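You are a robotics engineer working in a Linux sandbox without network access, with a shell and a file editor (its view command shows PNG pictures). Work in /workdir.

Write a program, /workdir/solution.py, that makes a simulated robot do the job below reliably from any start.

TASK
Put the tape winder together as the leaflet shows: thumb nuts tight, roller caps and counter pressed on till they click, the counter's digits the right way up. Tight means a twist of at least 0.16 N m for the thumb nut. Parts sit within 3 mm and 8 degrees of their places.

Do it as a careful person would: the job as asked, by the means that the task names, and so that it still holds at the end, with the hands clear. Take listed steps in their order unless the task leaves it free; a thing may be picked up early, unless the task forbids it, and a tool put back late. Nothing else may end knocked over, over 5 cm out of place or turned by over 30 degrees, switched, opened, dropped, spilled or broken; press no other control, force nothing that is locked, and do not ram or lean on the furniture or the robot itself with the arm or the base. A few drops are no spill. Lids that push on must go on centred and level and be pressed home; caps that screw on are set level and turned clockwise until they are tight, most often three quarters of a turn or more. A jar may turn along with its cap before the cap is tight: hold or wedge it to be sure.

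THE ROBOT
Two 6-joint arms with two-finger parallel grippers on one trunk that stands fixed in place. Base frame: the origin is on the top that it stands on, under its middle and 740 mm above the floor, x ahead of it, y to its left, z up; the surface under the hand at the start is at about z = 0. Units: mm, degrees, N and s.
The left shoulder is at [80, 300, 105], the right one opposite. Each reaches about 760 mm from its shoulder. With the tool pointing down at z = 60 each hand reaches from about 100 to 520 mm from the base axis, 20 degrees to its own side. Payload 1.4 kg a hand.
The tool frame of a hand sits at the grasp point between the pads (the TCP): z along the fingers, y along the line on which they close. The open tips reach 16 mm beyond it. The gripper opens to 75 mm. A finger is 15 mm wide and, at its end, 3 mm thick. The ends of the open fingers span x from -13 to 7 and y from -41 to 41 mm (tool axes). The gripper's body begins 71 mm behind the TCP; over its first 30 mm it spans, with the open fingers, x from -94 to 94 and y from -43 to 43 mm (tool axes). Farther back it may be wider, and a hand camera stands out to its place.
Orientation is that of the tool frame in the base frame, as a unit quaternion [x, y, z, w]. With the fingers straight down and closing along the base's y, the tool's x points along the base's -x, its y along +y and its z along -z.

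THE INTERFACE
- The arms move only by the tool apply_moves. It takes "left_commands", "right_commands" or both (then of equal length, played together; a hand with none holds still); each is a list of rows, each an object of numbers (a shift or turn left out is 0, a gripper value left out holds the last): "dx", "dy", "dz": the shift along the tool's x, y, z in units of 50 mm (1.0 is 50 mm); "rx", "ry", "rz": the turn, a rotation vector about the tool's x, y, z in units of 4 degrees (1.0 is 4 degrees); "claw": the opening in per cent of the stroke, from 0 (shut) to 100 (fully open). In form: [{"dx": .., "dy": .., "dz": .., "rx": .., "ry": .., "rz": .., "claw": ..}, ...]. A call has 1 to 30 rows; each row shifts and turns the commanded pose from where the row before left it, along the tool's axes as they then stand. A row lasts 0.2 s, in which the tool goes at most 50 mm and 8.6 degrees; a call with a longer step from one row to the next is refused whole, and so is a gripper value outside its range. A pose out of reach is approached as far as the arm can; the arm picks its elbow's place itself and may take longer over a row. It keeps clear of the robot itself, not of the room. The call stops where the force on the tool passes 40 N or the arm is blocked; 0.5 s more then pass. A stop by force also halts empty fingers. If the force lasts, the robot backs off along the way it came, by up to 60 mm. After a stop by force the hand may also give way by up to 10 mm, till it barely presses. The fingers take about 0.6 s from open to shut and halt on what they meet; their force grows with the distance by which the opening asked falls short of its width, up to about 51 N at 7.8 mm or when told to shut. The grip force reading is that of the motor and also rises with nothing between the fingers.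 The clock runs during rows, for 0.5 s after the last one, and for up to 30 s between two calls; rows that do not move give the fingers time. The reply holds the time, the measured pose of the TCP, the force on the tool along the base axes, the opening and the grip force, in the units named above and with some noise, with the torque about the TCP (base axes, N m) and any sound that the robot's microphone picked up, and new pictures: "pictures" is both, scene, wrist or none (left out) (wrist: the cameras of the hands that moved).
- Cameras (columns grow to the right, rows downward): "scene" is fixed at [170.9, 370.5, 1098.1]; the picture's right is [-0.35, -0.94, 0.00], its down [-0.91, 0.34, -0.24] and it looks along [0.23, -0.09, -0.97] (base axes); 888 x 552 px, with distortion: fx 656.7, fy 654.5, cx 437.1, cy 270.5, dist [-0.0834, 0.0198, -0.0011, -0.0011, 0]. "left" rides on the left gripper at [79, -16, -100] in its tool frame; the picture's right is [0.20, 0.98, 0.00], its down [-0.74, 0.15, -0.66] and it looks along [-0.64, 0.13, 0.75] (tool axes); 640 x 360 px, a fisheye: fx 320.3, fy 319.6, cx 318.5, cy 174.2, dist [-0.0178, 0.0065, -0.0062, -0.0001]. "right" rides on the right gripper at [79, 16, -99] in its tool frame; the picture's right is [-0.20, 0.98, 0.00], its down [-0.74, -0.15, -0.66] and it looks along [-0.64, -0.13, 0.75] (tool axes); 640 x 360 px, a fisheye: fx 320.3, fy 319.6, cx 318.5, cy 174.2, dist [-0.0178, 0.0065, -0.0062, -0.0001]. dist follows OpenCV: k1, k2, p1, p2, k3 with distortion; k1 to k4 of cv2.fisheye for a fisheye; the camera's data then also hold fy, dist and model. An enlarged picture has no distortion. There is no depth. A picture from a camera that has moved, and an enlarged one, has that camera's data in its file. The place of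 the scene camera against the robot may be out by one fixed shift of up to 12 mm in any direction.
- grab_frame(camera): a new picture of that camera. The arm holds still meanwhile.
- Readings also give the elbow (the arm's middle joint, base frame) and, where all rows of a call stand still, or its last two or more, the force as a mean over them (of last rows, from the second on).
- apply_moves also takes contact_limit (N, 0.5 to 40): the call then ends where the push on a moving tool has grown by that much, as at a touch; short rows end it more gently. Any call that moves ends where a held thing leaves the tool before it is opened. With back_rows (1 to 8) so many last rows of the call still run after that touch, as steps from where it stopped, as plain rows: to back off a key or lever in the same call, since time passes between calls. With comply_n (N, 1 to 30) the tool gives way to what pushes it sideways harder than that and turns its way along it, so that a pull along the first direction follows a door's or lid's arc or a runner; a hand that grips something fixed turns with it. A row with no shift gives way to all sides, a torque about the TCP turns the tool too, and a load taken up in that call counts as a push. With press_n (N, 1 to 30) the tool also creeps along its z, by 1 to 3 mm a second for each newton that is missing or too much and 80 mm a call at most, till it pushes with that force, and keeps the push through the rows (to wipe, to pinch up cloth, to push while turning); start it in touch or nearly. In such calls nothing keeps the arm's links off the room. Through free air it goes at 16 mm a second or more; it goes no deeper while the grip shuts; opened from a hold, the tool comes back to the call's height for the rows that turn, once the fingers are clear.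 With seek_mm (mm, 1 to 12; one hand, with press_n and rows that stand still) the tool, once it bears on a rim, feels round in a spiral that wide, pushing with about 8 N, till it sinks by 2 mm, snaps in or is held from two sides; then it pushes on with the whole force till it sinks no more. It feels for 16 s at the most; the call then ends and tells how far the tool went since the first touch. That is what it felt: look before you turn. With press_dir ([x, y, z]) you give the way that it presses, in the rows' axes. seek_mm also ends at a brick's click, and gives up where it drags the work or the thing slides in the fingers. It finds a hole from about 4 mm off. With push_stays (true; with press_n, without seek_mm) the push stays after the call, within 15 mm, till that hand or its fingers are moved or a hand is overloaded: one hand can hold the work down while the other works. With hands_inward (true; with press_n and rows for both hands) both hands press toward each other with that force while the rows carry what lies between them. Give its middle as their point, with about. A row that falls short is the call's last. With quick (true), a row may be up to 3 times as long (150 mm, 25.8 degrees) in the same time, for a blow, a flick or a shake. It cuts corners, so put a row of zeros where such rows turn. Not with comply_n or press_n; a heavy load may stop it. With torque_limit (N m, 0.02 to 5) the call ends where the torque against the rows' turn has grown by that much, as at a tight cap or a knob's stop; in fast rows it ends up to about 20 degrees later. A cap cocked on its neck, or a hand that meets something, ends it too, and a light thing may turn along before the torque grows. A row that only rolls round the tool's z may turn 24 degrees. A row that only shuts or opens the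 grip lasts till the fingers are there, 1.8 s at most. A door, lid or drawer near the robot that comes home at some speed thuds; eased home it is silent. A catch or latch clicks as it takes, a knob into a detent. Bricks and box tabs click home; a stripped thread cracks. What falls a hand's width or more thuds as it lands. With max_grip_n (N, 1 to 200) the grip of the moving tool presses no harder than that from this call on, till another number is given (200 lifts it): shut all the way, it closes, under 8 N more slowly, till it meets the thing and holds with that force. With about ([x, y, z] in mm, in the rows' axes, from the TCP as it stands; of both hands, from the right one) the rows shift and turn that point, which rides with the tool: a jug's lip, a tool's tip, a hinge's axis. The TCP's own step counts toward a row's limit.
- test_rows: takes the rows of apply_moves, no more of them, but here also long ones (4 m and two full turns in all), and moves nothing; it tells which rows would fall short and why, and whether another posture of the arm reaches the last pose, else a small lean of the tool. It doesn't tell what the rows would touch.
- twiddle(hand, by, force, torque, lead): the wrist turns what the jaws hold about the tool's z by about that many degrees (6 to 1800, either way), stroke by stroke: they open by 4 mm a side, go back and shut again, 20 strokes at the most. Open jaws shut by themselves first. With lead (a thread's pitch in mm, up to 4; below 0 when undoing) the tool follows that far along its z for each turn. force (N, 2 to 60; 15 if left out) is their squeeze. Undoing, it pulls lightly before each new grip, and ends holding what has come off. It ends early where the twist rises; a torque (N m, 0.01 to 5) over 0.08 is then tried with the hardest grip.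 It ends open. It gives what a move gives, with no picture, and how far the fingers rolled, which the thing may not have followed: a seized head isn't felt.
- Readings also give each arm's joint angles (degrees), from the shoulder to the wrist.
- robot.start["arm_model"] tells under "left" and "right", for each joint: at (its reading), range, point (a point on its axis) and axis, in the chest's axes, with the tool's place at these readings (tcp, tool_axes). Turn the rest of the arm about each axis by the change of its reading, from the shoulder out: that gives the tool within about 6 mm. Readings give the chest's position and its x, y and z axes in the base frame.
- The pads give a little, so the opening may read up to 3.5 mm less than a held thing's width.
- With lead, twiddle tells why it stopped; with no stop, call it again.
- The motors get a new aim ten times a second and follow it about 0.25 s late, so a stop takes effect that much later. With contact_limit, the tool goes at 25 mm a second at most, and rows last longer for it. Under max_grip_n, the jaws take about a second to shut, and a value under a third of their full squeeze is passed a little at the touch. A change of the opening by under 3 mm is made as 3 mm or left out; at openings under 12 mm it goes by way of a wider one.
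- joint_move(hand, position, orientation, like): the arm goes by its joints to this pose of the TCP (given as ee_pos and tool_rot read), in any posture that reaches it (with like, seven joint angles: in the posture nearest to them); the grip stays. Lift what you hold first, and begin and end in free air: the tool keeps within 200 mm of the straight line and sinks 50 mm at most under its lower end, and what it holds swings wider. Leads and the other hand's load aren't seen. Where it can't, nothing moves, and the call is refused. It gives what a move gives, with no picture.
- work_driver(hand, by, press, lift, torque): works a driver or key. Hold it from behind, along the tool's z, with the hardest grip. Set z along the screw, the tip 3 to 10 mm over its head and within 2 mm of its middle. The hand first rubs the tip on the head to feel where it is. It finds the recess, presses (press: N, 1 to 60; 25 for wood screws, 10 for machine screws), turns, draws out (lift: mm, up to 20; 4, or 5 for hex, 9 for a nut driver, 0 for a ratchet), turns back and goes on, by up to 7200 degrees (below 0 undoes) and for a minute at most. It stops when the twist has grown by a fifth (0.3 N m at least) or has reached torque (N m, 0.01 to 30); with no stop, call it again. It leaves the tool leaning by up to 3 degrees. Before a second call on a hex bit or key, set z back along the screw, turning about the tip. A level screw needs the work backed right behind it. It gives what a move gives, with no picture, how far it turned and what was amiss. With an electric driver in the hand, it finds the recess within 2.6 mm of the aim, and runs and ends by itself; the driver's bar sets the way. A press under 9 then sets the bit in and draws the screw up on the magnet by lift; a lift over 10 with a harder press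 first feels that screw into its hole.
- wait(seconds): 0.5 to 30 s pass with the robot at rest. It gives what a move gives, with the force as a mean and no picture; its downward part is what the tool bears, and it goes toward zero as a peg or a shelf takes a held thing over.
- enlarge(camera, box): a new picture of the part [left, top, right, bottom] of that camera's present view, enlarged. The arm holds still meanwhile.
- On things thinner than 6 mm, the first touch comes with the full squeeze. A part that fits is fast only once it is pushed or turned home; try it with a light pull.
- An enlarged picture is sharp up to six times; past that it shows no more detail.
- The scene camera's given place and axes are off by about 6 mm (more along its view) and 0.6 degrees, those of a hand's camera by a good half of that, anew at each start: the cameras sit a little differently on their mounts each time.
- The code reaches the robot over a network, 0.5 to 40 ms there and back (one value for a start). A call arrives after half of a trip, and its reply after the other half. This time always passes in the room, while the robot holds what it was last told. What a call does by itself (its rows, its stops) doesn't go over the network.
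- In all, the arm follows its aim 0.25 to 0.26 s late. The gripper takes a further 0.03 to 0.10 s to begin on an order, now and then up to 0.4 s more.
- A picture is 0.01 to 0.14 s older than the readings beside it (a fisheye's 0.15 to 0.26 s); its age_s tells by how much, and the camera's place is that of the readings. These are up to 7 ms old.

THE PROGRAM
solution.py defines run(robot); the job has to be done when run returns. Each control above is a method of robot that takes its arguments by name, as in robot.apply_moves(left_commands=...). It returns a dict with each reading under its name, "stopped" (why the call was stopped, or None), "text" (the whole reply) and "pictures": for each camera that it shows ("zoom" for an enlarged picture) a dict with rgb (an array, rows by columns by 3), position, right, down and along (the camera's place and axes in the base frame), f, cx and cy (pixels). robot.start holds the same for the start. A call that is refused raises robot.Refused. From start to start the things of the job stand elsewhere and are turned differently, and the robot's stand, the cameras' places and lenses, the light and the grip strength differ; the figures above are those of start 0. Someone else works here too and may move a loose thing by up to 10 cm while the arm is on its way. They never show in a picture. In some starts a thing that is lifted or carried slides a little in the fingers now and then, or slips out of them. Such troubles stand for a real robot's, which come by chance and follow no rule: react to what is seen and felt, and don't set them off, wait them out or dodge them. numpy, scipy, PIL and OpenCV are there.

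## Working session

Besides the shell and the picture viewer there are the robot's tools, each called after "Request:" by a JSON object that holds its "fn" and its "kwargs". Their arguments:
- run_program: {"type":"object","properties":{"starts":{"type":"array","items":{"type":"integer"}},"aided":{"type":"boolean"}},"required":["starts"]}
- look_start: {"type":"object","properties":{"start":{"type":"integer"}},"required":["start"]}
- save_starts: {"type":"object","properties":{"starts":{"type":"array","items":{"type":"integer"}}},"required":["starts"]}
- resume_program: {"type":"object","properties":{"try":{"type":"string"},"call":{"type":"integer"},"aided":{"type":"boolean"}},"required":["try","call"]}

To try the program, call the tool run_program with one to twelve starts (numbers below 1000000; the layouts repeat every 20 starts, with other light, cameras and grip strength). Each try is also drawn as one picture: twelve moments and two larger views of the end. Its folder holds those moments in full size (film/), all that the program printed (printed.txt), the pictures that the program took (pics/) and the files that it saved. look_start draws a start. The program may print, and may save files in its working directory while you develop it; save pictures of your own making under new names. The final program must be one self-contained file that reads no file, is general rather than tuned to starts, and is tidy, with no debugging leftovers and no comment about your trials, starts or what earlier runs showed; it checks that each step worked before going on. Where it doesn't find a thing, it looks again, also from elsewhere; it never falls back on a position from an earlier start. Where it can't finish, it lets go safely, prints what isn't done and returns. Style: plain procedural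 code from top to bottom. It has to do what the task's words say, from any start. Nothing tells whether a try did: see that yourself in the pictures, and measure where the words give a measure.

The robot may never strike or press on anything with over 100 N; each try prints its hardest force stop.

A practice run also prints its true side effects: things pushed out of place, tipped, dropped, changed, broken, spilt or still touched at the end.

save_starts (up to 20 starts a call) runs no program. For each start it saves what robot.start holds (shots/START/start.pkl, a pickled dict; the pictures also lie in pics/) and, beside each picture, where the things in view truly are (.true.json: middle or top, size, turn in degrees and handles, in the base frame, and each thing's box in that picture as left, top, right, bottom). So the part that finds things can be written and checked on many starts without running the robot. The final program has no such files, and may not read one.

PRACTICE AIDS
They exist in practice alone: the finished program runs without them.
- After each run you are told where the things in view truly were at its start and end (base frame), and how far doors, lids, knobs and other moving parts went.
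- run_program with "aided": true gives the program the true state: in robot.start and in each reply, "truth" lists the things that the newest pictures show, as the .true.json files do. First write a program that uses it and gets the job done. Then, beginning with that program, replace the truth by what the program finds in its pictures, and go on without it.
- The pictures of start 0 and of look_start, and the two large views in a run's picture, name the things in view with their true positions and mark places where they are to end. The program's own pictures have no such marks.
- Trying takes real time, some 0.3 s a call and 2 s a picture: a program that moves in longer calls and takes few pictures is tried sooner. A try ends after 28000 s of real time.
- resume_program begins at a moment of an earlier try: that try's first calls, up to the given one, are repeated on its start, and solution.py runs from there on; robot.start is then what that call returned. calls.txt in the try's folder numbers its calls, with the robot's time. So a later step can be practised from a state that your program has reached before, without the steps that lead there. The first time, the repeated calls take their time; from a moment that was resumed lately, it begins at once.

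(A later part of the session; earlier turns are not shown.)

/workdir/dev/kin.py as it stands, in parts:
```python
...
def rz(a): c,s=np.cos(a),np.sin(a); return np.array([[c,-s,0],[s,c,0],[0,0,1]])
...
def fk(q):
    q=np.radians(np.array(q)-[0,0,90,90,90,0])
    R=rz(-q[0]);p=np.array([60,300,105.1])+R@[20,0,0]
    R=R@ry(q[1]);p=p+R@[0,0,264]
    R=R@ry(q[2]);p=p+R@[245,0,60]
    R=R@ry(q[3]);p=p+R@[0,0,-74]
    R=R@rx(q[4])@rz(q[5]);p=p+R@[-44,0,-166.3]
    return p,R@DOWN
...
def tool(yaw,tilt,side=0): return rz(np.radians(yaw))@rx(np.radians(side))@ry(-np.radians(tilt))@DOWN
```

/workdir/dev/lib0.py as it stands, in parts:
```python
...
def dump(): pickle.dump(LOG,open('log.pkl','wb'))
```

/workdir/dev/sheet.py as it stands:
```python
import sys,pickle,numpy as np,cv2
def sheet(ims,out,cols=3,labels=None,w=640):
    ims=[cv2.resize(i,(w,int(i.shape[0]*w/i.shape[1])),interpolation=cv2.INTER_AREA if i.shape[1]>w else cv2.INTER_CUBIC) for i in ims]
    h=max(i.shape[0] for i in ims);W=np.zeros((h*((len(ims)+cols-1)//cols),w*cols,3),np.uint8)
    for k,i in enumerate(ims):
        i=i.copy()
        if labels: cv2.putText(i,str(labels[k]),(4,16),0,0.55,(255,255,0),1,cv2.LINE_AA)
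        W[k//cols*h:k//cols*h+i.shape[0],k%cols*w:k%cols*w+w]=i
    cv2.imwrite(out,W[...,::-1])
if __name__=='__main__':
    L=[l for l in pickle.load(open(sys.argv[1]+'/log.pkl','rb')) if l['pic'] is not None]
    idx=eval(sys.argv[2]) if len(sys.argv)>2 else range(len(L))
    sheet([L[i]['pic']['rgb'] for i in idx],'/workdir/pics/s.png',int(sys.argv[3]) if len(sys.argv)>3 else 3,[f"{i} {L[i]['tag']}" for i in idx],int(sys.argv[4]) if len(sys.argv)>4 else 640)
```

View /workdir/pics/s.png

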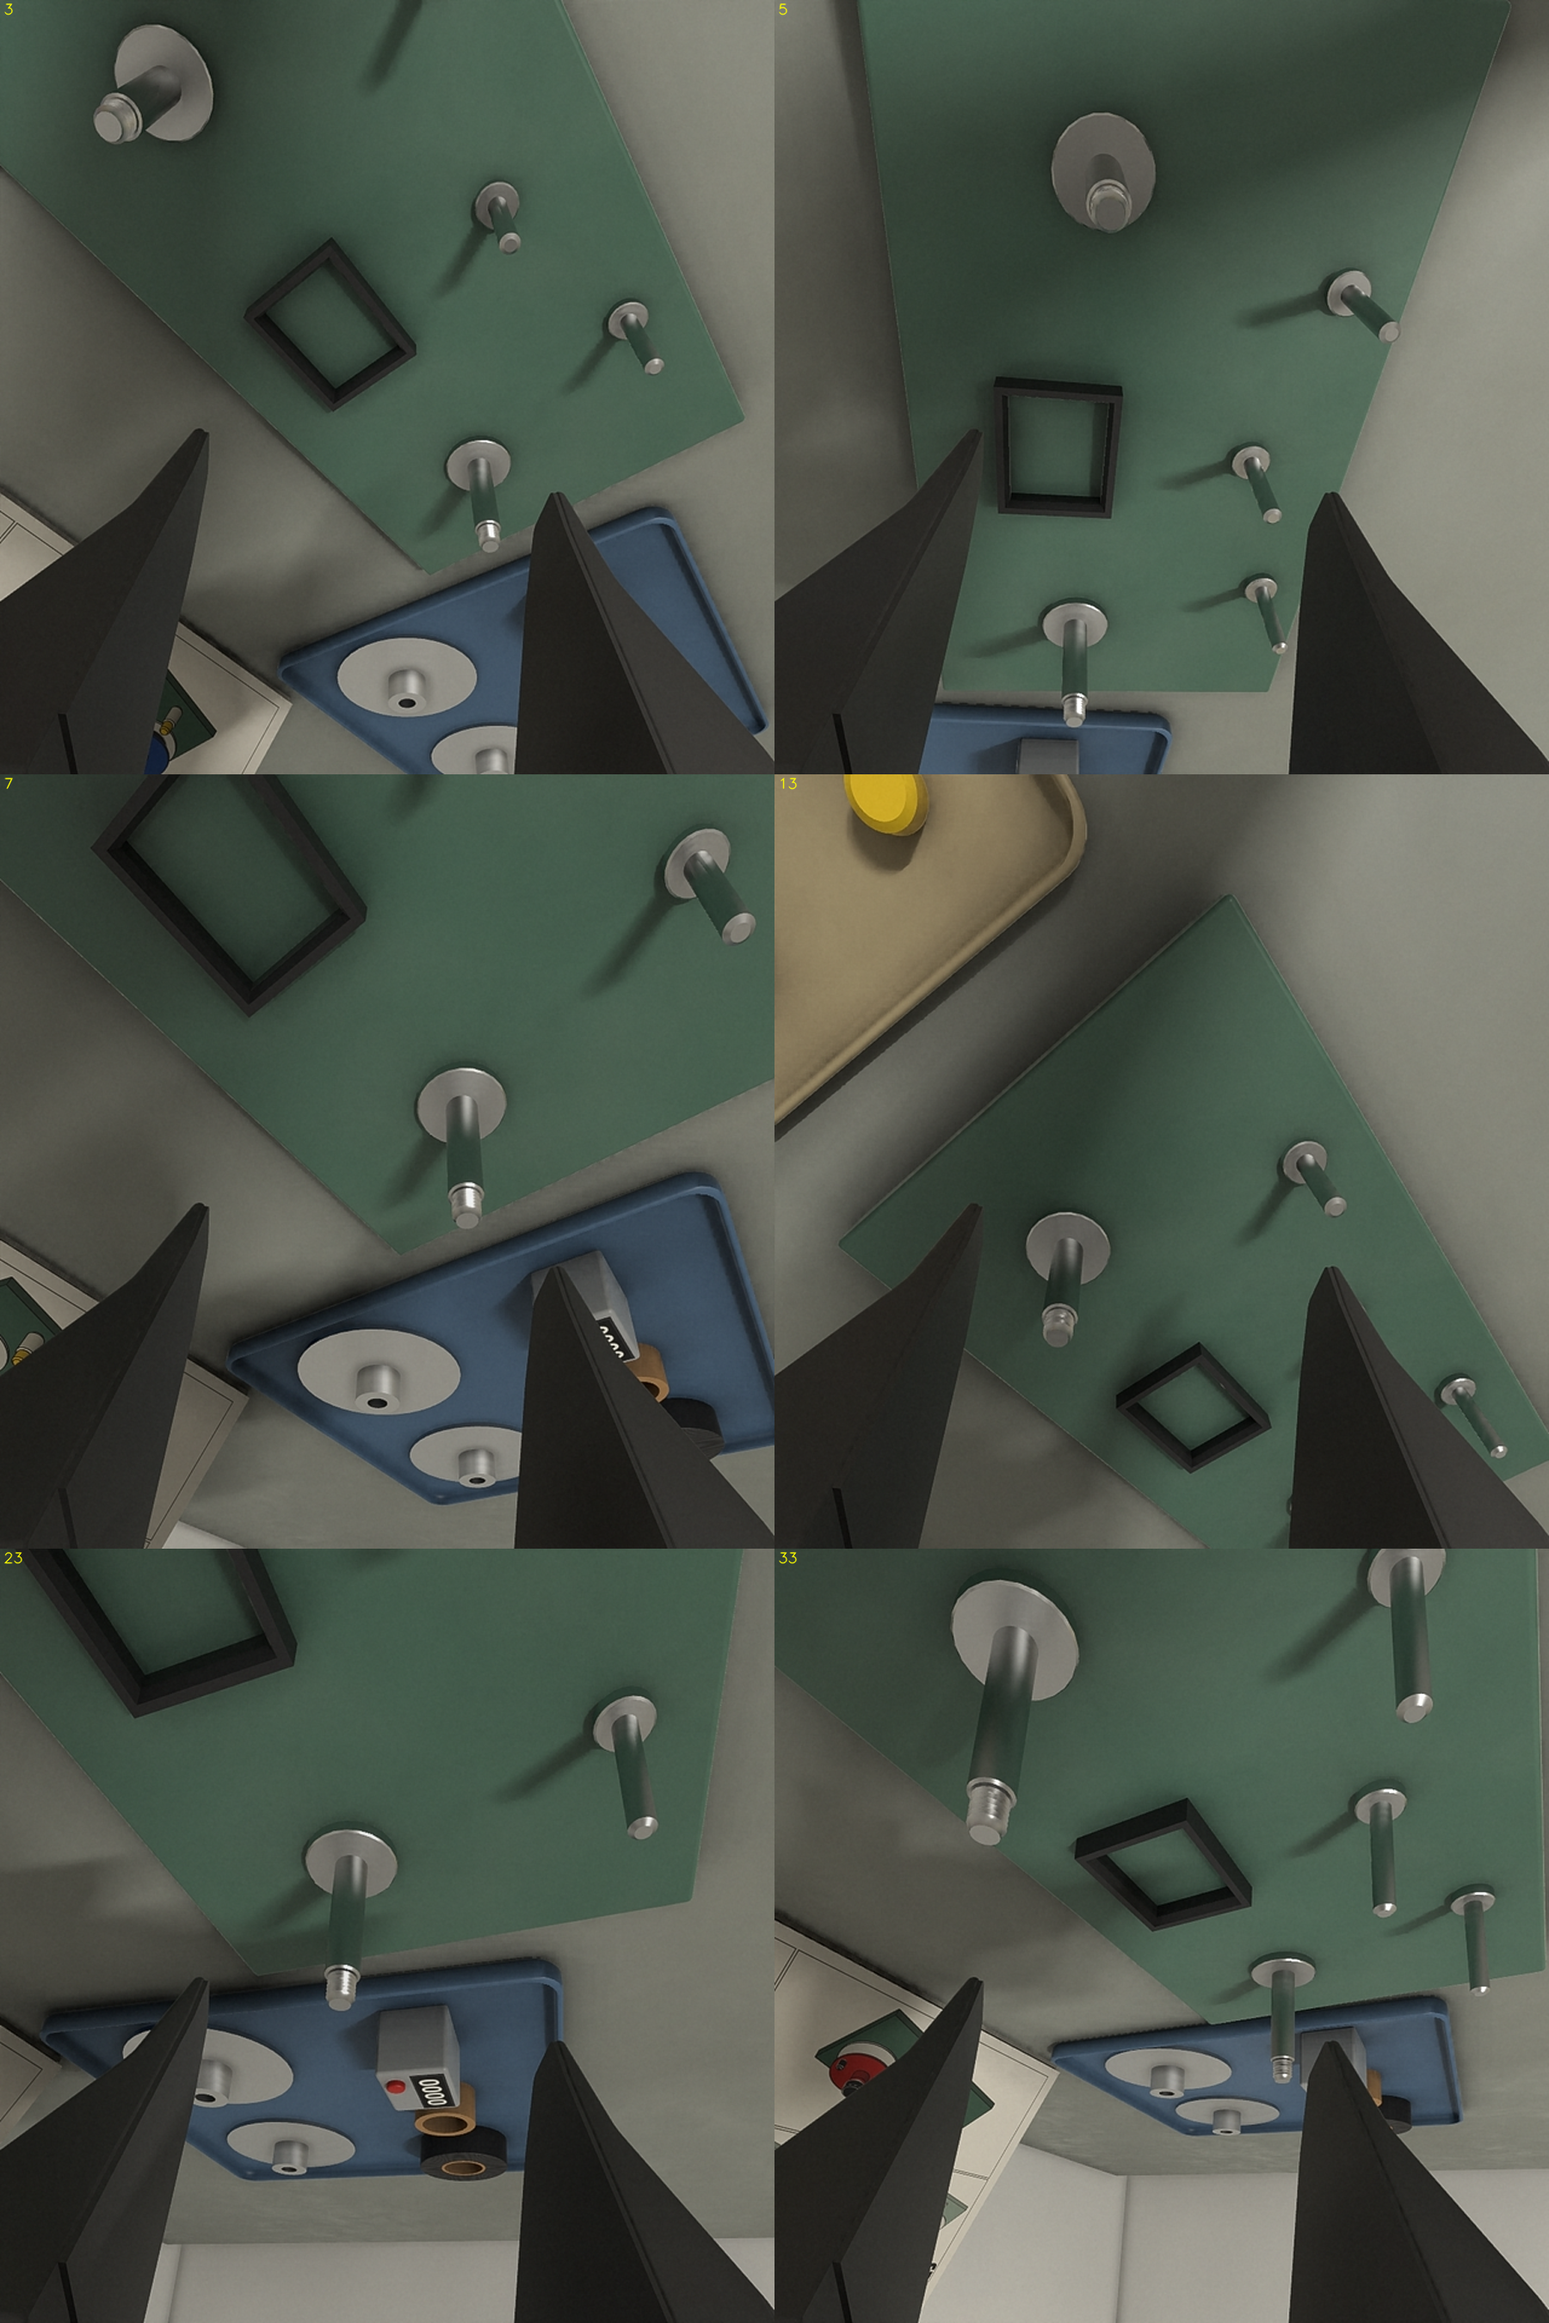

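```bash
cd /workdir
cat > dev/vis.py <<'E'
import cv2
from scipy import ndimage
def frame(R=np.eye(3),p=(0,0,0)):
    T=np.eye(4);T[:3,:3]=R;T[:3,3]=p;return T
def inv(T): return frame(T[:3,:3].T,-T[:3,:3].T@T[:3,3])
def app(T,X): return np.asarray(X,float)@T[:3,:3].T+T[:3,3]
def twist(x): return frame(Ro.from_rotvec(np.radians(x[3:])).as_matrix(),x[:3])
def untwist(T): return np.r_[T[:3,3],np.degrees(Ro.from_matrix(T[:3,:3]).as_rotvec())]
def campose(c):
    R=np.array([c['right'],c['down'],c['along']]).T
    return frame(Ro.from_matrix(R).as_matrix(),c['position'])
def project(c,X):
    x,y,z=X[...,0],X[...,1],X[...,2]
    if c.get('model')=='fisheye':
        r=np.hypot(x,y)+1e-9;t=np.arctan2(r,z);k=c['dist'];t2=np.minimum(t*t,1.7)
        s=t*(1+t2*(k[0]+t2*(k[1]+t2*(k[2]+t2*k[3]))))/r
    else: s=1/np.maximum(z,1e-3)
    return np.stack([c['f']*x*s+c['cx'],c.get('fy',c['f'])*y*s+c['cy']],-1)
def sample(img,U):
    sh=U.shape[:-1];U=U.reshape(-1,2).astype(np.float32);n=len(U);pad=(-n)%1000
    U=np.concatenate([U,np.zeros((pad,2),np.float32)]).reshape(-1,1000,2)
    o=cv2.remap(img,U,None,cv2.INTER_LINEAR,borderMode=cv2.BORDER_REPLICATE)
    return o.reshape((-1,)+img.shape[2:])[:n].reshape(sh+img.shape[2:])
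def prep(c):
    if 'img' not in c: c['img']=cv2.GaussianBlur(c['rgb'].astype(np.float32),(0,0),0.7)
    return c['img']
def ring(x,y,z,r,n=None):
    n=n or int(np.clip(r*3,20,90));a=np.arange(n)*2*np.pi/n
    return np.c_[x+r*np.cos(a),y+r*np.sin(a),np.full(n,z),-np.sin(a),np.cos(a),np.zeros(n)]
def line(p,q,n):
    p,q=np.array(p,float),np.array(q,float);s=(np.arange(n)+1)/(n+1)
    return np.c_[p+s[:,None]*(q-p),np.tile((q-p)/np.linalg.norm(q-p),(n,1))]
def rect(x0,x1,y0,y1,z,n):
    c=[(x0,y0,z),(x1,y0,z),(x1,y1,z),(x0,y1,z)]
    return np.vstack([line(c[i],c[(i+1)%4],n) for i in range(4)])
def sides(x,y,r,z0,z1,eye,n):
    a=np.arctan2(eye[1]-y,eye[0]-x);b=np.arccos(min(1,r/np.hypot(eye[0]-x,eye[1]-y)))
    return np.vstack([line((x+r*np.cos(t),y+r*np.sin(t),z0),(x+r*np.cos(t),y+r*np.sin(t),z1),n) for t in(a-b,a+b)])
def hidden(P,eye,solids,grow=-0.25):
    D=eye-P;D=np.where(abs(D)<1e-9,1e-9,D);h=np.zeros(len(P),bool)
    for s in solids:
        za,zb=(s[-2]-grow-P[:,2])/D[:,2],(s[-1]+grow-P[:,2])/D[:,2]
        lo,hi=np.maximum(np.minimum(za,zb),0),np.minimum(np.maximum(za,zb),1)
        if len(s)==5:
            Q=P[:,:2]-s[:2];a=(D[:,:2]**2).sum(1);b=(Q*D[:,:2]).sum(1)
            w=np.sqrt(np.maximum(b*b-a*((Q*Q).sum(1)-(s[2]+grow)**2),0))
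            lo,hi=np.maximum(lo,(-b-w)/a),np.minimum(hi,(-b+w)/a)
        else:
            for k in(0,1):
                a,b=(s[2*k]-grow-P[:,k])/D[:,k],(s[2*k+1]+grow-P[:,k])/D[:,k]
                lo,hi=np.maximum(lo,np.minimum(a,b)),np.minimum(hi,np.maximum(a,b))
        h|=hi>lo
    return h
def inside(c,U,m=3):
    h,w=c['rgb'].shape[:2]
    g=(U[...,0]>m)&(U[...,0]<w-1-m)&(U[...,1]>m)&(U[...,1]<h-1-m)
    if 'free' in c: g&=sample(c['free'],U)>0.5
    return g
def normals(c,T,E):
    U=project(c,app(T,E[:,:3]));t=project(c,app(T,E[:,:3]+0.05*E[:,3:6]))-U
    t/=np.linalg.norm(t,axis=1,keepdims=True)+1e-12
    return U,np.c_[t[:,1],-t[:,0]]
def edges(c,U,N,reach):
    img=prep(c);s=np.arange(-reach-1,reach+1.01,0.5);Tn=np.c_[-N[:,1],N[:,0]]
    G=U[:,None]+s[None,:,None]*N[:,None]
    V=sum(sample(img,G+k*Tn[:,None]) for k in(-1.2,0,1.2))/3
    d=V[:,2:]-V[:,:-2];dm=d.mean(2,keepdims=True)
    g=np.sqrt(dm[...,0]**2+3*((d-dm)**2).mean(2))
    pk=(g[:,1:-1]>g[:,:-2])&(g[:,1:-1]>=g[:,2:])
    off=s[2:-2]+0.25*(g[:,:-2]-g[:,2:])/np.minimum(g[:,:-2]-2*g[:,1:-1]+g[:,2:],-1e-6)
    rel=g[:,1:-1]/(0.03*V.mean(2)[:,2:-2]+1.2)
    st=np.where(pk,rel**2/(rel**2+2.0)*np.sqrt(np.minimum(rel,9)),0)
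    return np.where(pk,off,0),st
def fit(pics,T0,shape,sig,reach=(8,4,2),T=None,want=False):
    T=T0.copy() if T is None else T;sig=np.array(sig,float)
    for rch in reach:
        E=shape(inv(T)[:3,3]);D=[]
        for c in pics:
            U,N=normals(c,T,E);g=inside(c,U)
            if g.any():
                off,st=edges(c,U[g],N[g],int(np.ceil(rch*1.5)))
                D.append((c,E[g],U[g],N[g],off,st))
        if not D: return T,0,None
        for it in range(4):
            H=np.diag(1/sig**2);b=-H@untwist(inv(T0)@T);sup=[];M=[]
            for c,Eg,U,N,off,st in D:
                P=Eg[:,:3];now=((project(c,app(T,P))-U)*N).sum(1)
                J=np.stack([((project(c,app(T@twist(e*0.01),P))-U)*N).sum(1)-now for e in np.eye(6)],1)/0.01
                sg=max(rch*0.6*0.8**it,0.6)
                w=st*np.exp(-0.5*((off-now[:,None])/sg)**2);j=w.argmax(1);i=np.arange(len(j))
                r=off[i,j]-now;wt=np.minimum(w[i,j],1)/(1+(r/(0.6*sg))**2)/sg**2*0.5
                H+=J.T@(J*wt[:,None]);b+=J.T@(wt*r);sup.append((abs(r)<1.2)&(st[i,j]>0.4))
                M.append((c,Eg,U+off[i,j][:,None]*N,N,wt*sg**2*2))
            T=T@twist(np.linalg.solve(H,b))
    return T,np.concatenate(sup).mean(),(M if want else np.linalg.inv(H))
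def draw(c,T,shape,k=1,img=None):
    if img is None: img=cv2.resize(c['rgb'],None,fx=k,fy=k,interpolation=cv2.INTER_CUBIC)
    E=shape(inv(T)[:3,3]);U=project(c,app(T,E[:,:3]))
    for u in U[inside(c,U)]: cv2.circle(img,tuple(np.round(((u+0.5)*k-0.5)*16).astype(int)),12,(255,0,255),-1,cv2.LINE_AA,4)
    return img
E
cat > dev/geo1.py <<'E'
exec(open('/workdir/dev/kin.py').read());exec(open('/workdir/dev/vis.py').read())
import pickle,sys,json;sys.path.insert(0,'/workdir/dev')
from sheet import sheet
from scipy.optimize import least_squares
np.set_printoptions(precision=2,suppress=True,linewidth=170)
G=dict(H=12,bx=134.6,by=79.6,sx=86,sy=20,cr=14,cz=15,tr=2.8,tz=67,sr=5,sz=58,px=62,py=-58,my=-40,pr=7,pz=15,qr=2,qz=50,ox=25,oy=21,ky=31,kz=20,ix=21,iy=17)
def base_all(g):
    E=[rect(-g['bx'],g['bx'],-g['by'],g['by'],g['H'],30)];Sd=[(-135,135,-80,80,0,g['H']-1)]
    for s in(-1,1):
        x,y=s*g['sx'],g['sy'];E+=[ring(x,y,g['cz'],g['cr'],42),ring(x,y,g['tz'],g['tr'],16),ring(x,y,g['sz'],g['sr'],16)];Sd+=[(x,y,5,g['H'],g['sz']-.5),(x,y,4,g['H'],66)]
    for x,y in((-g['px'],g['py']),(0,g['my']),(g['px'],g['py'])):
        E+=[ring(x,y,g['pz'],g['pr'],24),ring(x,y,g['qz'],g['qr'],12)];Sd+=[(x,y,3,g['H'],g['qz']-1)]
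    k=g['ky']
    for z in(g['H'],g['kz']): E+=[rect(-g['ox'],g['ox'],k-g['oy'],k+g['oy'],z,10),rect(-g['ix'],g['ix'],k-g['iy'],k+g['iy'],z,10)]
    for a in((-g['ox'],-g['ix'],k-g['oy'],k+g['oy']),(g['ix'],g['ox'],k-g['oy'],k+g['oy']),(-g['ox'],g['ox'],k-g['oy'],k-g['iy']),(-g['ox'],g['ox'],k+g['iy'],k+g['oy'])): Sd.append(a+(g['H'],g['kz']))
    E=np.vstack(E);return np.c_[E,np.arange(len(E))],Sd
def base(eye):
    E,Sd=base_all(G);return E[~hidden(E[:,:3],eye,Sd)]
def fingers(c):
    z=dict(f=528.2,cx=316,cy=451.2)
    m=np.ones(c['rgb'].shape[:2],np.float32)
    for poly in([(172,345),(182,365),(150,500),(110,700),(-300,900),(-100,520),(100,410)],[(458,398),(470,400),(520,470),(900,800),(415,900),(430,440)]):
        poly=np.array(poly,float);poly=np.vstack([poly[i]+np.linspace(0,1,10)[:,None]*(poly[(i+1)%len(poly)]-poly[i]) for i in range(len(poly))])
        X=np.c_[(poly-[316,451.2])/528.2,np.ones(len(poly))]
        cv2.fillPoly(m,[project(c,X).round().astype(np.int32)],0)
    if c.get('model'): m[290:]=0
    c['free']=cv2.erode(m,np.ones((3,3)),iterations=int(c['f']/45))
def coarse(c,T,shape):
    img=cv2.GaussianBlur(c['rgb'].astype(np.float32),(0,0),2);gx,gy=cv2.Sobel(img,-1,1,0)/8,cv2.Sobel(img,-1,0,1)/8
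    Gm=np.dstack([(gx*gx).sum(2),(gx*gy).sum(2),(gy*gy).sum(2)])
    E=shape(inv(T)[:3,3]);best=[]
    for r in(-4,-2,0,2,4):
      for dz in(-10,0,10):
        T1=twist(np.array([0,0,dz,0,0,r]))@T
        U,N=normals(c,T1,E);X=app(T1,E[:,:3])
        A=np.array([(a,b,0) for a in np.arange(-9,9.1,.6) for b in np.arange(-6,6.1,.6)])
        Rs=Ro.from_rotvec(np.radians(A)).as_matrix();V=project(c,X@Rs.transpose(0,2,1))
        g=sample(Gm,V);s=g[...,0]*(N[:,0]**2*1.5-.5)+3*g[...,1]*N[:,0]*N[:,1]+g[...,2]*(N[:,1]**2*1.5-.5)
        s=np.sqrt(np.maximum(s,0));s=(s/(s+3)*inside(c,V)).sum(1);k=s.argmax();best.append((s[k],frame(Rs[k])@T1))
    return max(best,key=lambda b:b[0])[1]
if __name__=='__main__':
    out=[];ims=[]
    for run,st in(('005_start0',0),('005_start3',3),('005_start5',5)):
        L=pickle.load(open(f'/workdir/runs/{run}/log.pkl','rb'))
        t=json.load(open(f'/workdir/shots/{st}/pics/000_scene.true.json'))['things'][0];B=frame(rz(np.radians(t['yaw'])),t['centre'][:2]+[0])
        for i in range(0,len(L),2):
            a,b=L[i]['pic'],L[i+1]['pic'];fingers(a);fingers(b)
            T0=inv(campose(a))@B;T=coarse(a,T0,base)
            T,q,_=fit([a],T,base,[20]*3+[5]*3,(10,6,4,3));T,q,_=fit([b],T,base,[20]*3+[5]*3,(8,5,3,2))
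            out.append(dict(st=st,a=a,b=b,T=T,r=L[i+1]['r'],B=B,q=q));print(st,i,round(q,2),untwist(inv(B)@campose(a)@T))
            if st==0 and i in(2,4,22,32): ims.append(draw(b,T,base,1.4))
    sheet(ims,'/workdir/pics/s.png',2,None,896)
    pickle.dump(out,open('/workdir/dev/fits1.pkl','wb'))
E
time python3 dev/geo1.py
```

```text
0 0 0.81 [-12.98  11.84   7.35   5.18   4.25   0.36]
0 2 0.78 [-15.23  15.06   5.19   5.47   4.16   0.19]
0 4 0.75 [-8.96 10.77  3.94  5.7   3.87  0.21]
0 6 0.58 [-16.35  11.18   1.98   5.47   4.75  -0.19]
0 8 0.75 [-12.04   6.2    9.13   5.35   4.22   0.4 ]
0 10 0.81 [-6.67 12.28  8.63  5.07  4.13  0.33]
0 12 0.69 [-0.48 13.37  6.57  5.88  2.86  0.27]
0 14 0.83 [-14.59  20.67  20.23   5.45   3.58   0.2 ]
0 16 0.79 [-20.2   23.27  24.25   5.27   4.36  -0.02]
0 18 0.68 [-3.   22.55 16.21  5.58  2.87 -0.08]
0 20 0.65 [-18.44  19.45  11.66   5.92   3.97   0.11]
0 22 0.64 [-15.98   7.33   9.11   5.19   4.82  -0.66]
0 24 0.82 [-10.58  13.7    6.89   5.16   3.97  -0.01]
0 26 0.72 [-11.86   9.76   7.14   4.69   3.97   0.39]
0 28 0.7 [-9.73 14.29  4.69  5.11  4.25  0.19]
0 30 0.8 [ 4.93 21.28 12.57  6.3   1.24  0.15]
0 32 0.66 [-5.67 14.19 23.07  5.85  3.33  0.26]
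0 34 0.81 [-12.19  12.18   6.82   5.21   3.9    0.34]
3 0 0.7 [ 2.01 -5.83  1.7  -1.18 -1.87 -2.9 ]
3 2 0.4 [-4.03 -8.12 -7.31 -1.06  3.96 -2.86]
3 4 0.7 [ 6.59 -3.37  2.75 -0.98 -2.78 -3.05]
3 6 0.61 [-1.16 -9.92  0.95 -1.53 -0.81 -2.64]
3 8 0.72 [10.55 -1.25  2.01 -0.04 -2.92 -2.74]
3 10 0.73 [ 2.59  0.87  0.5  -1.38 -1.9  -3.07]
3 12 0.74 [ 1.5  -1.16 -0.11 -1.43 -2.   -3.01]
3 14 0.49 [ 2.68 -8.96 -4.37 -3.41  1.99 -2.47]
3 16 0.14 [-67.28  -4.24  27.56   1.58  10.87   7.01]
3 18 0.71 [-2.86 -1.59 -4.26 -1.39 -0.51 -2.73]
3 20 0.73 [  4.09 -14.45  -2.01  -2.57  -1.69  -3.07]
3 22 0.58 [ -0.85 -11.08  -5.06  -1.89  -0.5   -2.66]
3 24 0.73 [ 4.32 -4.78  0.98 -1.26 -2.09 -3.15]
3 26 0.61 [ 0.84 -5.31  1.13 -1.91 -2.15 -3.  ]
3 28 0.65 [ 0.13 -1.06  0.93 -1.05 -1.61 -3.21]
3 30 0.74 [-4.66  1.27 -3.17 -1.62 -0.35 -2.27]
3 32 0.59 [-4.29 -9.94 -5.89 -3.82  0.01 -2.73]
3 34 0.76 [ 3.21 -5.79  0.93 -1.33 -2.12 -2.98]
5 0 0.78 [ 1.85 -7.01 -2.69 -2.38 -0.9   1.16]
5 2 0.74 [ 3.43 -6.45 -3.17 -1.71 -1.07  0.94]
5 4 0.77 [ 3.52 -3.42 -2.24 -1.73 -0.83  0.79]
5 6 0.8 [ 2.13 -0.88 -5.82 -1.13 -0.89  0.74]
5 8 0.69 [ 1.14 -4.42 -3.85 -2.04 -0.76  1.1 ]
5 10 0.69 [ 1.66 -7.07 -4.27 -2.4  -1.11  0.65]
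5 12 0.69 [ 2.69 -7.38 -1.26 -2.81 -0.19  0.85]
5 14 0.7 [ 2.05 -7.96 -6.72 -1.8  -1.03  1.26]
5 16 0.17 [-16.23  19.47  36.6    5.67  12.34  -9.14]
5 18 0.67 [ 3.58 -8.91 -6.6  -2.09 -0.91  0.78]
5 20 0.72 [ 0.82 -5.78 -5.91 -1.31 -0.66  0.86]
5 22 0.69 [ 1.5  -0.2  -6.2  -0.98 -1.12  0.48]
5 24 0.77 [ 4.27 -4.72 -3.48 -2.23 -1.17  0.83]
5 26 0.65 [ 2.86 -4.81 -4.06 -2.29 -1.4   1.04]
5 28 0.68 [ 5.36 -5.49 -3.42 -2.24 -1.27  0.63]
5 30 0.65 [  0.98 -12.33  -2.79  -2.27  -0.69   0.94]
5 32 0.66 [-3.17 -3.62 -9.02 -1.46  0.02  1.95]
5 34 0.77 [ 2.9  -6.09 -3.06 -2.23 -1.11  0.91]
real	0m20.277s
user	0m18.050s
sys	0m2.986s
```

View /workdir/pics/s.png

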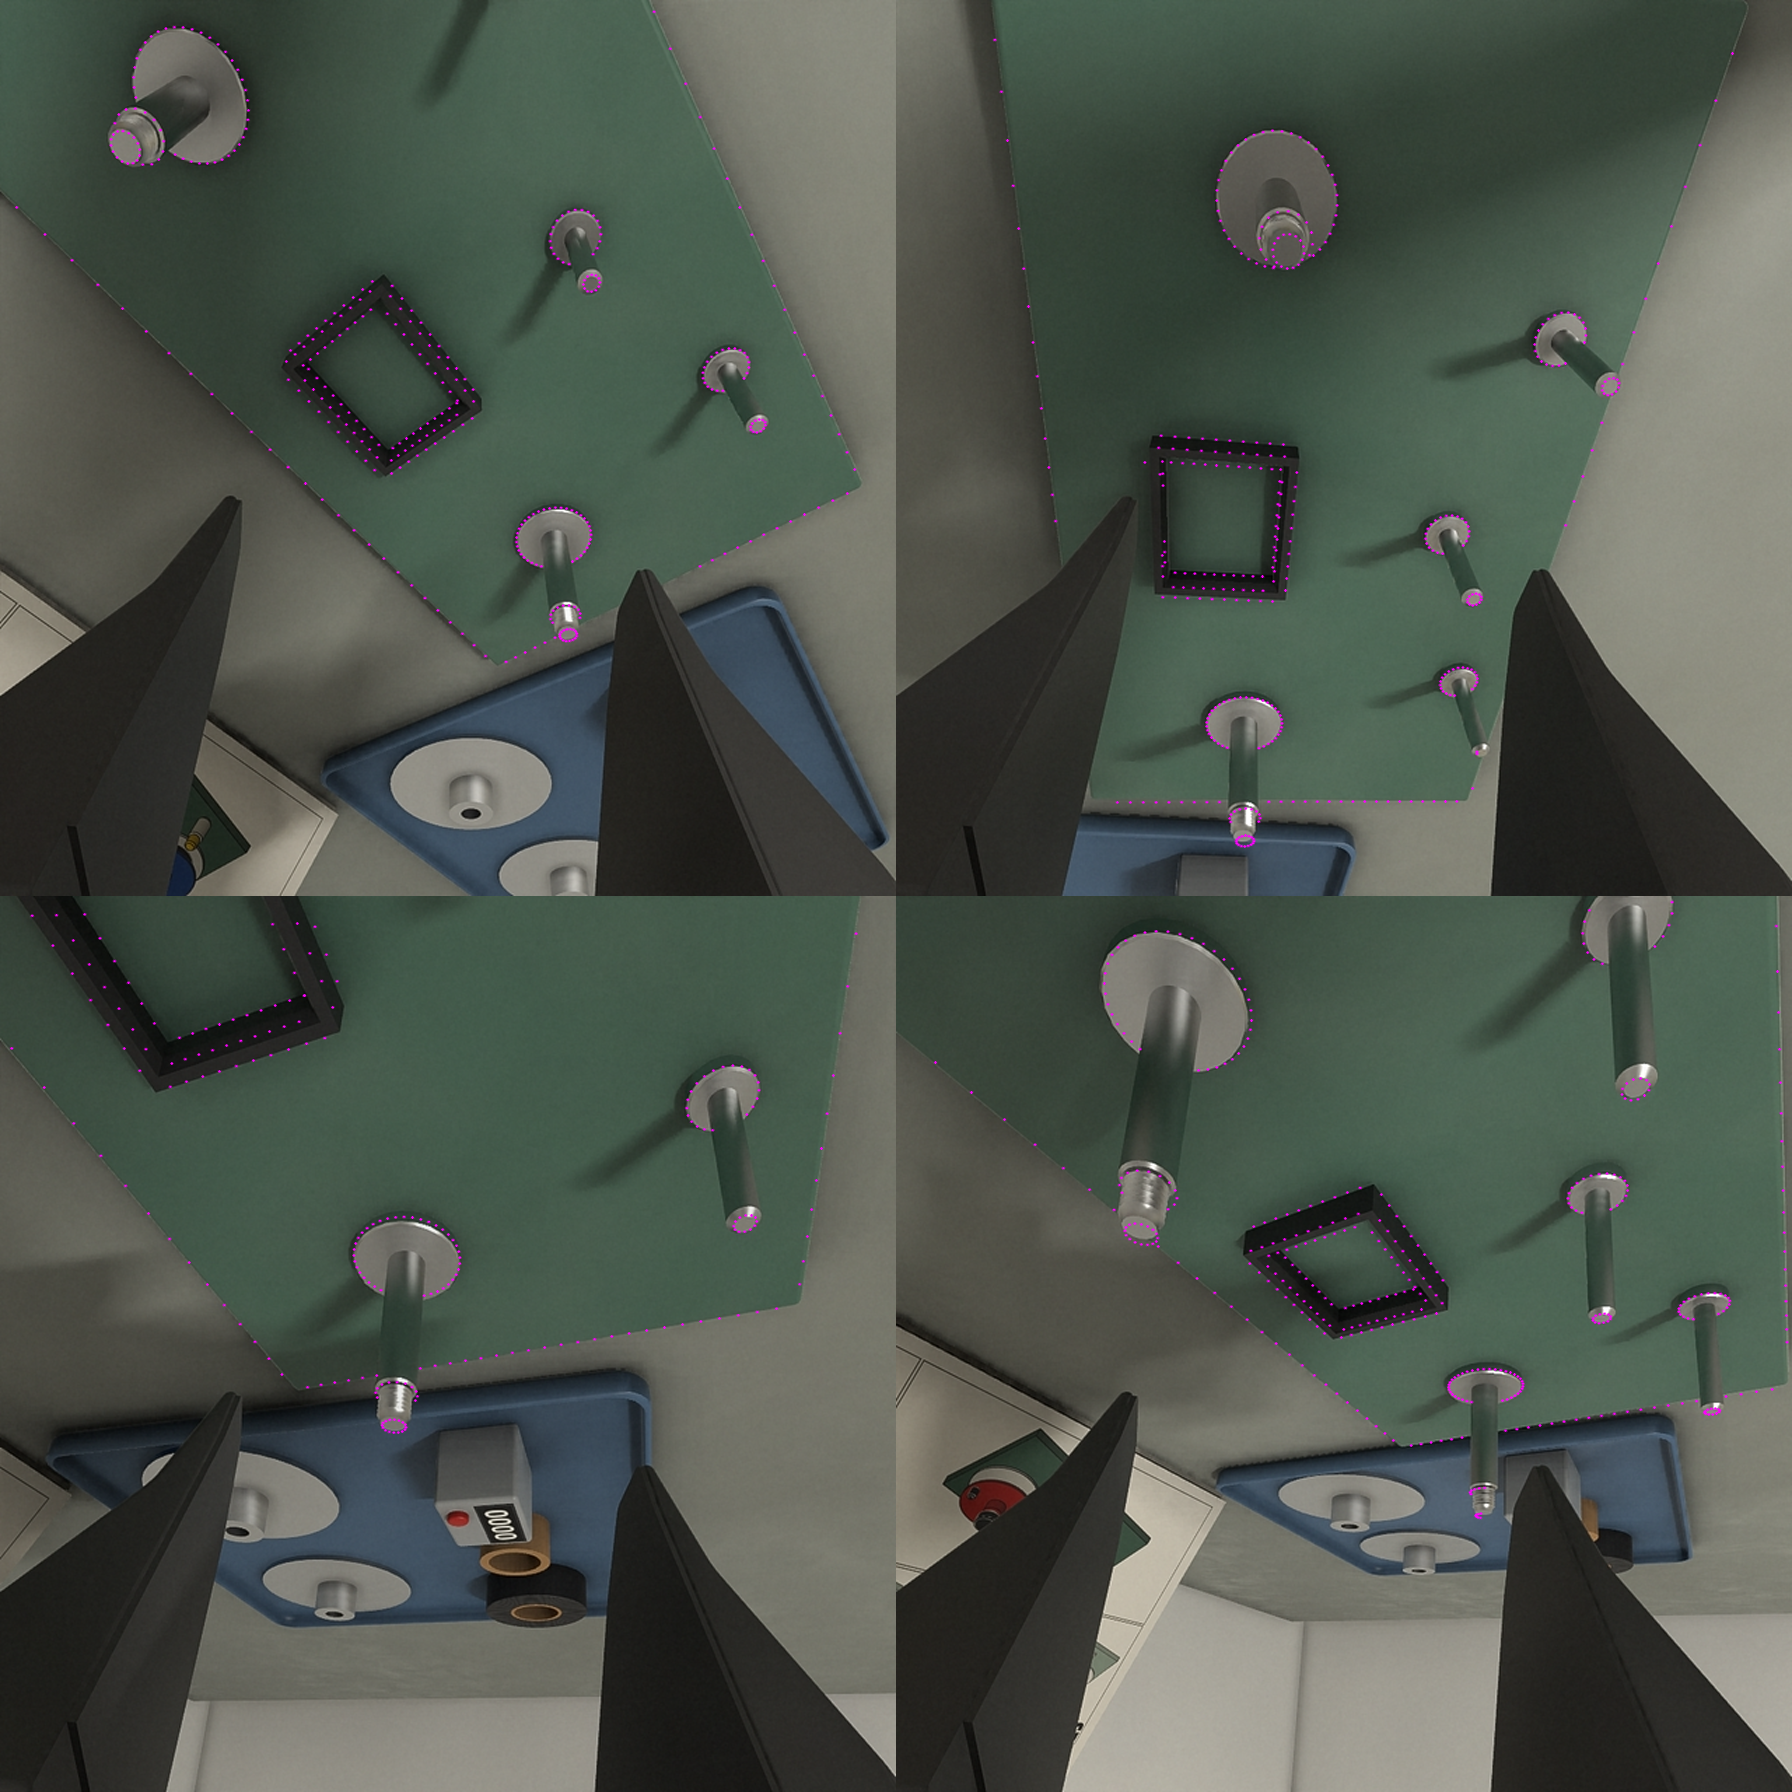

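```bash
cd /workdir; cat > dev/geo2.py <<'E'
__name__='x';exec(open('/workdir/dev/geo1.py').read())
F=[f for f in pickle.load(open('/workdir/dev/fits1.pkl','rb')) if f['q']>0.55]
keys=[k for k in G if k not in('H','bx')]
G['bx']=134.7
for it in range(5):
    rows=[];rhs=[];Hs=np.eye(len(keys))*1e-3;bs=np.zeros(len(keys));qs=[]
    for f in F:
        f['T'],q,M=fit([f['b']],f['T'],base,[20]*3+[5]*3,(4,2) if it<3 else (2,1.5),want=True);qs.append(q)
        c,E,U,N,w=M[0];idx=E[:,6].astype(int);T=f['T']
        def res(g,x): return ((project(c,app(T@twist(x),base_all(g)[0][idx,:3]))-U)*N).sum(1)
        r=res(G,np.zeros(6));Jp=np.stack([res(G,e*.01)-r for e in np.eye(6)],1)/.01
        Jg=np.stack([res({**G,k:G[k]+.01},np.zeros(6))-r for k in keys],1)/.01
        s=np.sqrt(w)[:,None];Jp,Jg,r=Jp*s,Jg*s,r*s[:,0]
        Pm=np.linalg.pinv(Jp);Jg=Jg-Jp@(Pm@Jg);r=r-Jp@(Pm@r);Hs+=Jg.T@Jg;bs-=Jg.T@r
    d=np.linalg.solve(Hs,bs)
    for k,v in zip(keys,d): G[k]+=v*1.3
    print(np.mean(qs),{k:round(float(v),2) for k,v in G.items()})
pickle.dump((F,G),open('/workdir/dev/fits2.pkl','wb'))
E
time python3 dev/geo2.py
```

```text
0.7130622500984649 {'H': 12.0, 'bx': 134.7, 'by': 79.6, 'sx': 86.04, 'sy': 20.04, 'cr': 13.92, 'cz': 15.36, 'tr': 2.85, 'tz': 66.85, 'sr': 4.97, 'sz': 58.04, 'px': 62.07, 'py': -58.02, 'my': -40.0, 'pr': 6.95, 'pz': 15.36, 'qr': 1.93, 'qz': 50.24, 'ox': 24.77, 'oy': 21.05, 'ky': 30.92, 'kz': 20.18, 'ix': 20.9, 'iy': 17.03}
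0.7764841969053812 {'H': 12.0, 'bx': 134.7, 'by': 79.62, 'sx': 86.1, 'sy': 20.02, 'cr': 13.88, 'cz': 15.65, 'tr': 2.9, 'tz': 66.67, 'sr': 4.93, 'sz': 58.07, 'px': 62.13, 'py': -58.05, 'my': -40.02, 'pr': 6.92, 'pz': 15.58, 'qr': 1.83, 'qz': 50.44, 'ox': 24.59, 'oy': 21.14, 'ky': 30.87, 'kz': 20.31, 'ix': 20.77, 'iy': 17.09}
0.8083273251716429 {'H': 12.0, 'bx': 134.7, 'by': 79.64, 'sx': 86.16, 'sy': 20.01, 'cr': 13.87, 'cz': 15.72, 'tr': 2.94, 'tz': 66.29, 'sr': 4.9, 'sz': 57.94, 'px': 62.16, 'py': -58.08, 'my': -40.06, 'pr': 6.91, 'pz': 15.62, 'qr': 1.77, 'qz': 50.5, 'ox': 24.55, 'oy': 21.21, 'ky': 30.89, 'kz': 20.32, 'ix': 20.74, 'iy': 17.13}
0.8173655255488264 {'H': 12.0, 'bx': 134.7, 'by': 79.64, 'sx': 86.21, 'sy': 20.01, 'cr': 13.88, 'cz': 15.69, 'tr': 2.96, 'tz': 65.97, 'sr': 4.88, 'sz': 57.76, 'px': 62.18, 'py': -58.12, 'my': -40.09, 'pr': 6.92, 'pz': 15.57, 'qr': 1.76, 'qz': 50.45, 'ox': 24.56, 'oy': 21.27, 'ky': 30.9, 'kz': 20.29, 'ix': 20.73, 'iy': 17.16}
0.8189787642185837 {'H': 12.0, 'bx': 134.7, 'by': 79.64, 'sx': 86.24, 'sy': 20.0, 'cr': 13.89, 'cz': 15.65, 'tr': 2.97, 'tz': 65.86, 'sr': 4.85, 'sz': 57.57, 'px': 62.2, 'py': -58.16, 'my': -40.13, 'pr': 6.92, 'pz': 15.54, 'qr': 1.76, 'qz': 50.42, 'ox': 24.56, 'oy': 21.31, 'ky': 30.91, 'kz': 20.27, 'ix': 20.72, 'iy': 17.18}
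real	0m9.159s
user	0m7.907s
sys	0m1.322s
```

```bash
cd /workdir; python3 - <<'E'
s=open('dev/geo1.py').read()
s=s.replace("G=dict(H=12,bx=134.6,by=79.6,sx=86,sy=20,cr=14,cz=15,tr=2.8,tz=67,sr=5,sz=58,px=62,py=-58,my=-40,pr=7,pz=15,qr=2,qz=50,ox=25,oy=21,ky=31,kz=20,ix=21,iy=17)",
"G=dict(H=14,eH=13.5,bx=134.5,by=79.5,sx=86,sy=20,cr=13.9,cz=17,tr=2.9,tz=67,sr=4.9,sz=58.5,px=62,py=-58,my=-40,pr=6.9,pz=17,qr=1.8,qz=52,ox=24.5,oy=20.5,ky=31,kz=22,ix=20.5,iy=16.5)")
s=s.replace("-g['by'],g['by'],g['H'],30)","-g['by'],g['by'],g['eH'],30)").replace("0,g['H']-1)]","0,g['H']-1.5)]")
open('dev/geo1.py','w').write(s)
s=open('dev/geo2.py').read()
s=s.replace("'fits1","'fits2").replace("for f in pickle.load(open('/workdir/dev/fits1.pkl','rb')) if","for f in pickle.load(open('/workdir/dev/fits2.pkl','rb'))[0] if").replace("('H','bx')","('cz','sx')").replace("G['bx']=134.7","for f in F: f['T']=f['T']@frame(p=(0,0,-1.5))").replace("range(5)","range(8)").replace("open('/workdir/dev/fits2.pkl','wb')","open('/workdir/dev/fits3.pkl','wb')")
s=s.replace("    print(np.mean","    if it in(3,7): print(np.mean")
open('dev/geo2.py','w').write(s)
E
python3 dev/geo2.py
cat > dev/cal1.py <<'E'
__name__='x';exec(open('/workdir/dev/geo1.py').read())
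F,G=pickle.load(open('/workdir/dev/fits3.pkl','rb'))
for st in(0,3,5):
    f=[x for x in F if x['st']==st]
    Q=[np.delete(x['r']['left_joint angles'],2) for x in f]
    C=[inv(frame(fk(q)[1],fk(q)[0]))@campose(x['b']) for q,x in zip(Q,f)];C0=C[0]
    print('mount spread',np.std([untwist(inv(C0)@c) for c in C],0))
    def grav(q):
        # moment arms of the wrist mass
        e=np.eye(6)*.01;h=lambda q:(fk(q)[0]+fk(q)[1]@[-30,0,-110])[2]
        return np.array([(h(q+d)-h(q))/np.radians(.01) for d in e])/300
    for mode in(0,1):
        def res(x):
            o=[]
            for q,v in zip(Q,f):
                p,R=fk(q+x[:6]+(x[15:21]*grav(q) if mode else 0));B=v['B']@twist(np.r_[x[12:14],0,0,0,x[14]])
                d=untwist(inv(v['T'])@inv(frame(R,p)@C0@twist(x[6:12]))@B);o.append(d*[1,1,1,3,3,3])
            return np.r_[np.concatenate(o),x[:6]/10,x[6:9]/4,x[9:12]/.6,x[12:14]/.4,x[14]/.3,x[15:]/5]
        s=least_squares(res,np.zeros(21),loss='soft_l1');r=s.fun[:6*len(f)].reshape(-1,6)/[1,1,1,3,3,3]
        print(st,mode,s.x);print('  rms',r.std(0),'max',abs(r).max(0))
E
python3 dev/cal1.py
```

```text
0.7920178567601736 {'H': 13.77, 'eH': 12.65, 'bx': 134.76, 'by': 79.8, 'sx': 86.0, 'sy': 19.88, 'cr': 13.86, 'cz': 17.0, 'tr': 2.96, 'tz': 67.11, 'sr': 4.77, 'sz': 58.49, 'px': 61.98, 'py': -58.13, 'my': -40.14, 'pr': 6.9, 'pz': 16.94, 'qr': 1.75, 'qz': 51.79, 'ox': 24.52, 'oy': 20.78, 'ky': 31.08, 'kz': 21.72, 'ix': 20.48, 'iy': 16.75}
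0.793562522916324 {'H': 13.78, 'eH': 12.46, 'bx': 135.01, 'by': 79.88, 'sx': 86.0, 'sy': 19.88, 'cr': 13.86, 'cz': 17.0, 'tr': 2.96, 'tz': 67.11, 'sr': 4.59, 'sz': 58.32, 'px': 61.98, 'py': -58.12, 'my': -40.13, 'pr': 6.9, 'pz': 16.95, 'qr': 1.75, 'qz': 51.79, 'ox': 24.52, 'oy': 20.89, 'ky': 31.06, 'kz': 21.73, 'ix': 20.47, 'iy': 16.77}
mount spread [0.41 0.26 0.52 0.06 0.05 0.05]
0 0 [ 0.52  3.35 -1.78  5.09  0.32  0.42  0.32  4.55 -6.27  0.18  0.05  0.02  7.87 -7.41  0.19  0.    0.    0.    0.    0.    0.  ]
  rms [2.15 1.25 2.99 0.28 0.18 0.18] max [5.73 2.63 7.4  0.84 0.36 0.47]
0 1 [  0.44  10.46 -10.96   7.04   0.39   0.68   0.74   1.22  -2.84   0.18   0.05  -0.01   0.71  -0.45   0.53   0.     4.21  -5.58   2.55  -1.96  -0.09]
  rms [3.16 1.22 0.87 0.56 0.46 0.17] max [9.08 2.07 2.   1.48 0.9  0.46]
mount spread [0.34 0.3  0.4  0.05 0.04 0.04]
3 0 [ 0.18 -1.95  2.53 -2.75  1.03  3.34 -3.93 -0.11  1.01 -0.18 -0.13  0.05 -0.4   0.53  0.09  0.    0.    0.    0.    0.    0.  ]
  rms [1.06 1.14 1.97 0.08 0.13 0.2 ] max [2.4  2.13 5.3  0.24 0.23 0.58]
3 1 [ 0.17 -4.35  5.75 -2.87  1.04  3.28 -3.79 -0.65  0.86 -0.06 -0.14  0.04 -0.18  0.2   0.04 -0.   -2.02  3.69 -3.85 -6.22 -0.04]
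  rms [0.98 0.81 0.27 0.13 0.14 0.2 ] max [2.33 1.76 0.7  0.26 0.28 0.58]
mount spread [0.35 0.22 0.33 0.04 0.04 0.03]
5 0 [-0.21 -1.82  2.4  -2.75 -0.88 -1.47  0.1   4.87 -1.7   0.23  0.03  0.02 -0.44  0.3  -0.31  0.    0.    0.    0.    0.    0.  ]
  rms [1.17 1.07 1.46 0.21 0.16 0.22] max [2.88 2.18 3.95 0.65 0.3  0.52]
5 1 [-0.21 -3.69  4.97 -2.73 -0.86 -1.44  0.13  3.77 -0.95  0.28  0.01 -0.   -0.14  0.06 -0.29  0.   -1.49  3.   -3.8  -3.77 -0.05]
  rms [1.   1.   0.61 0.17 0.09 0.21] max [2.14 2.05 2.32 0.43 0.18 0.52]
```

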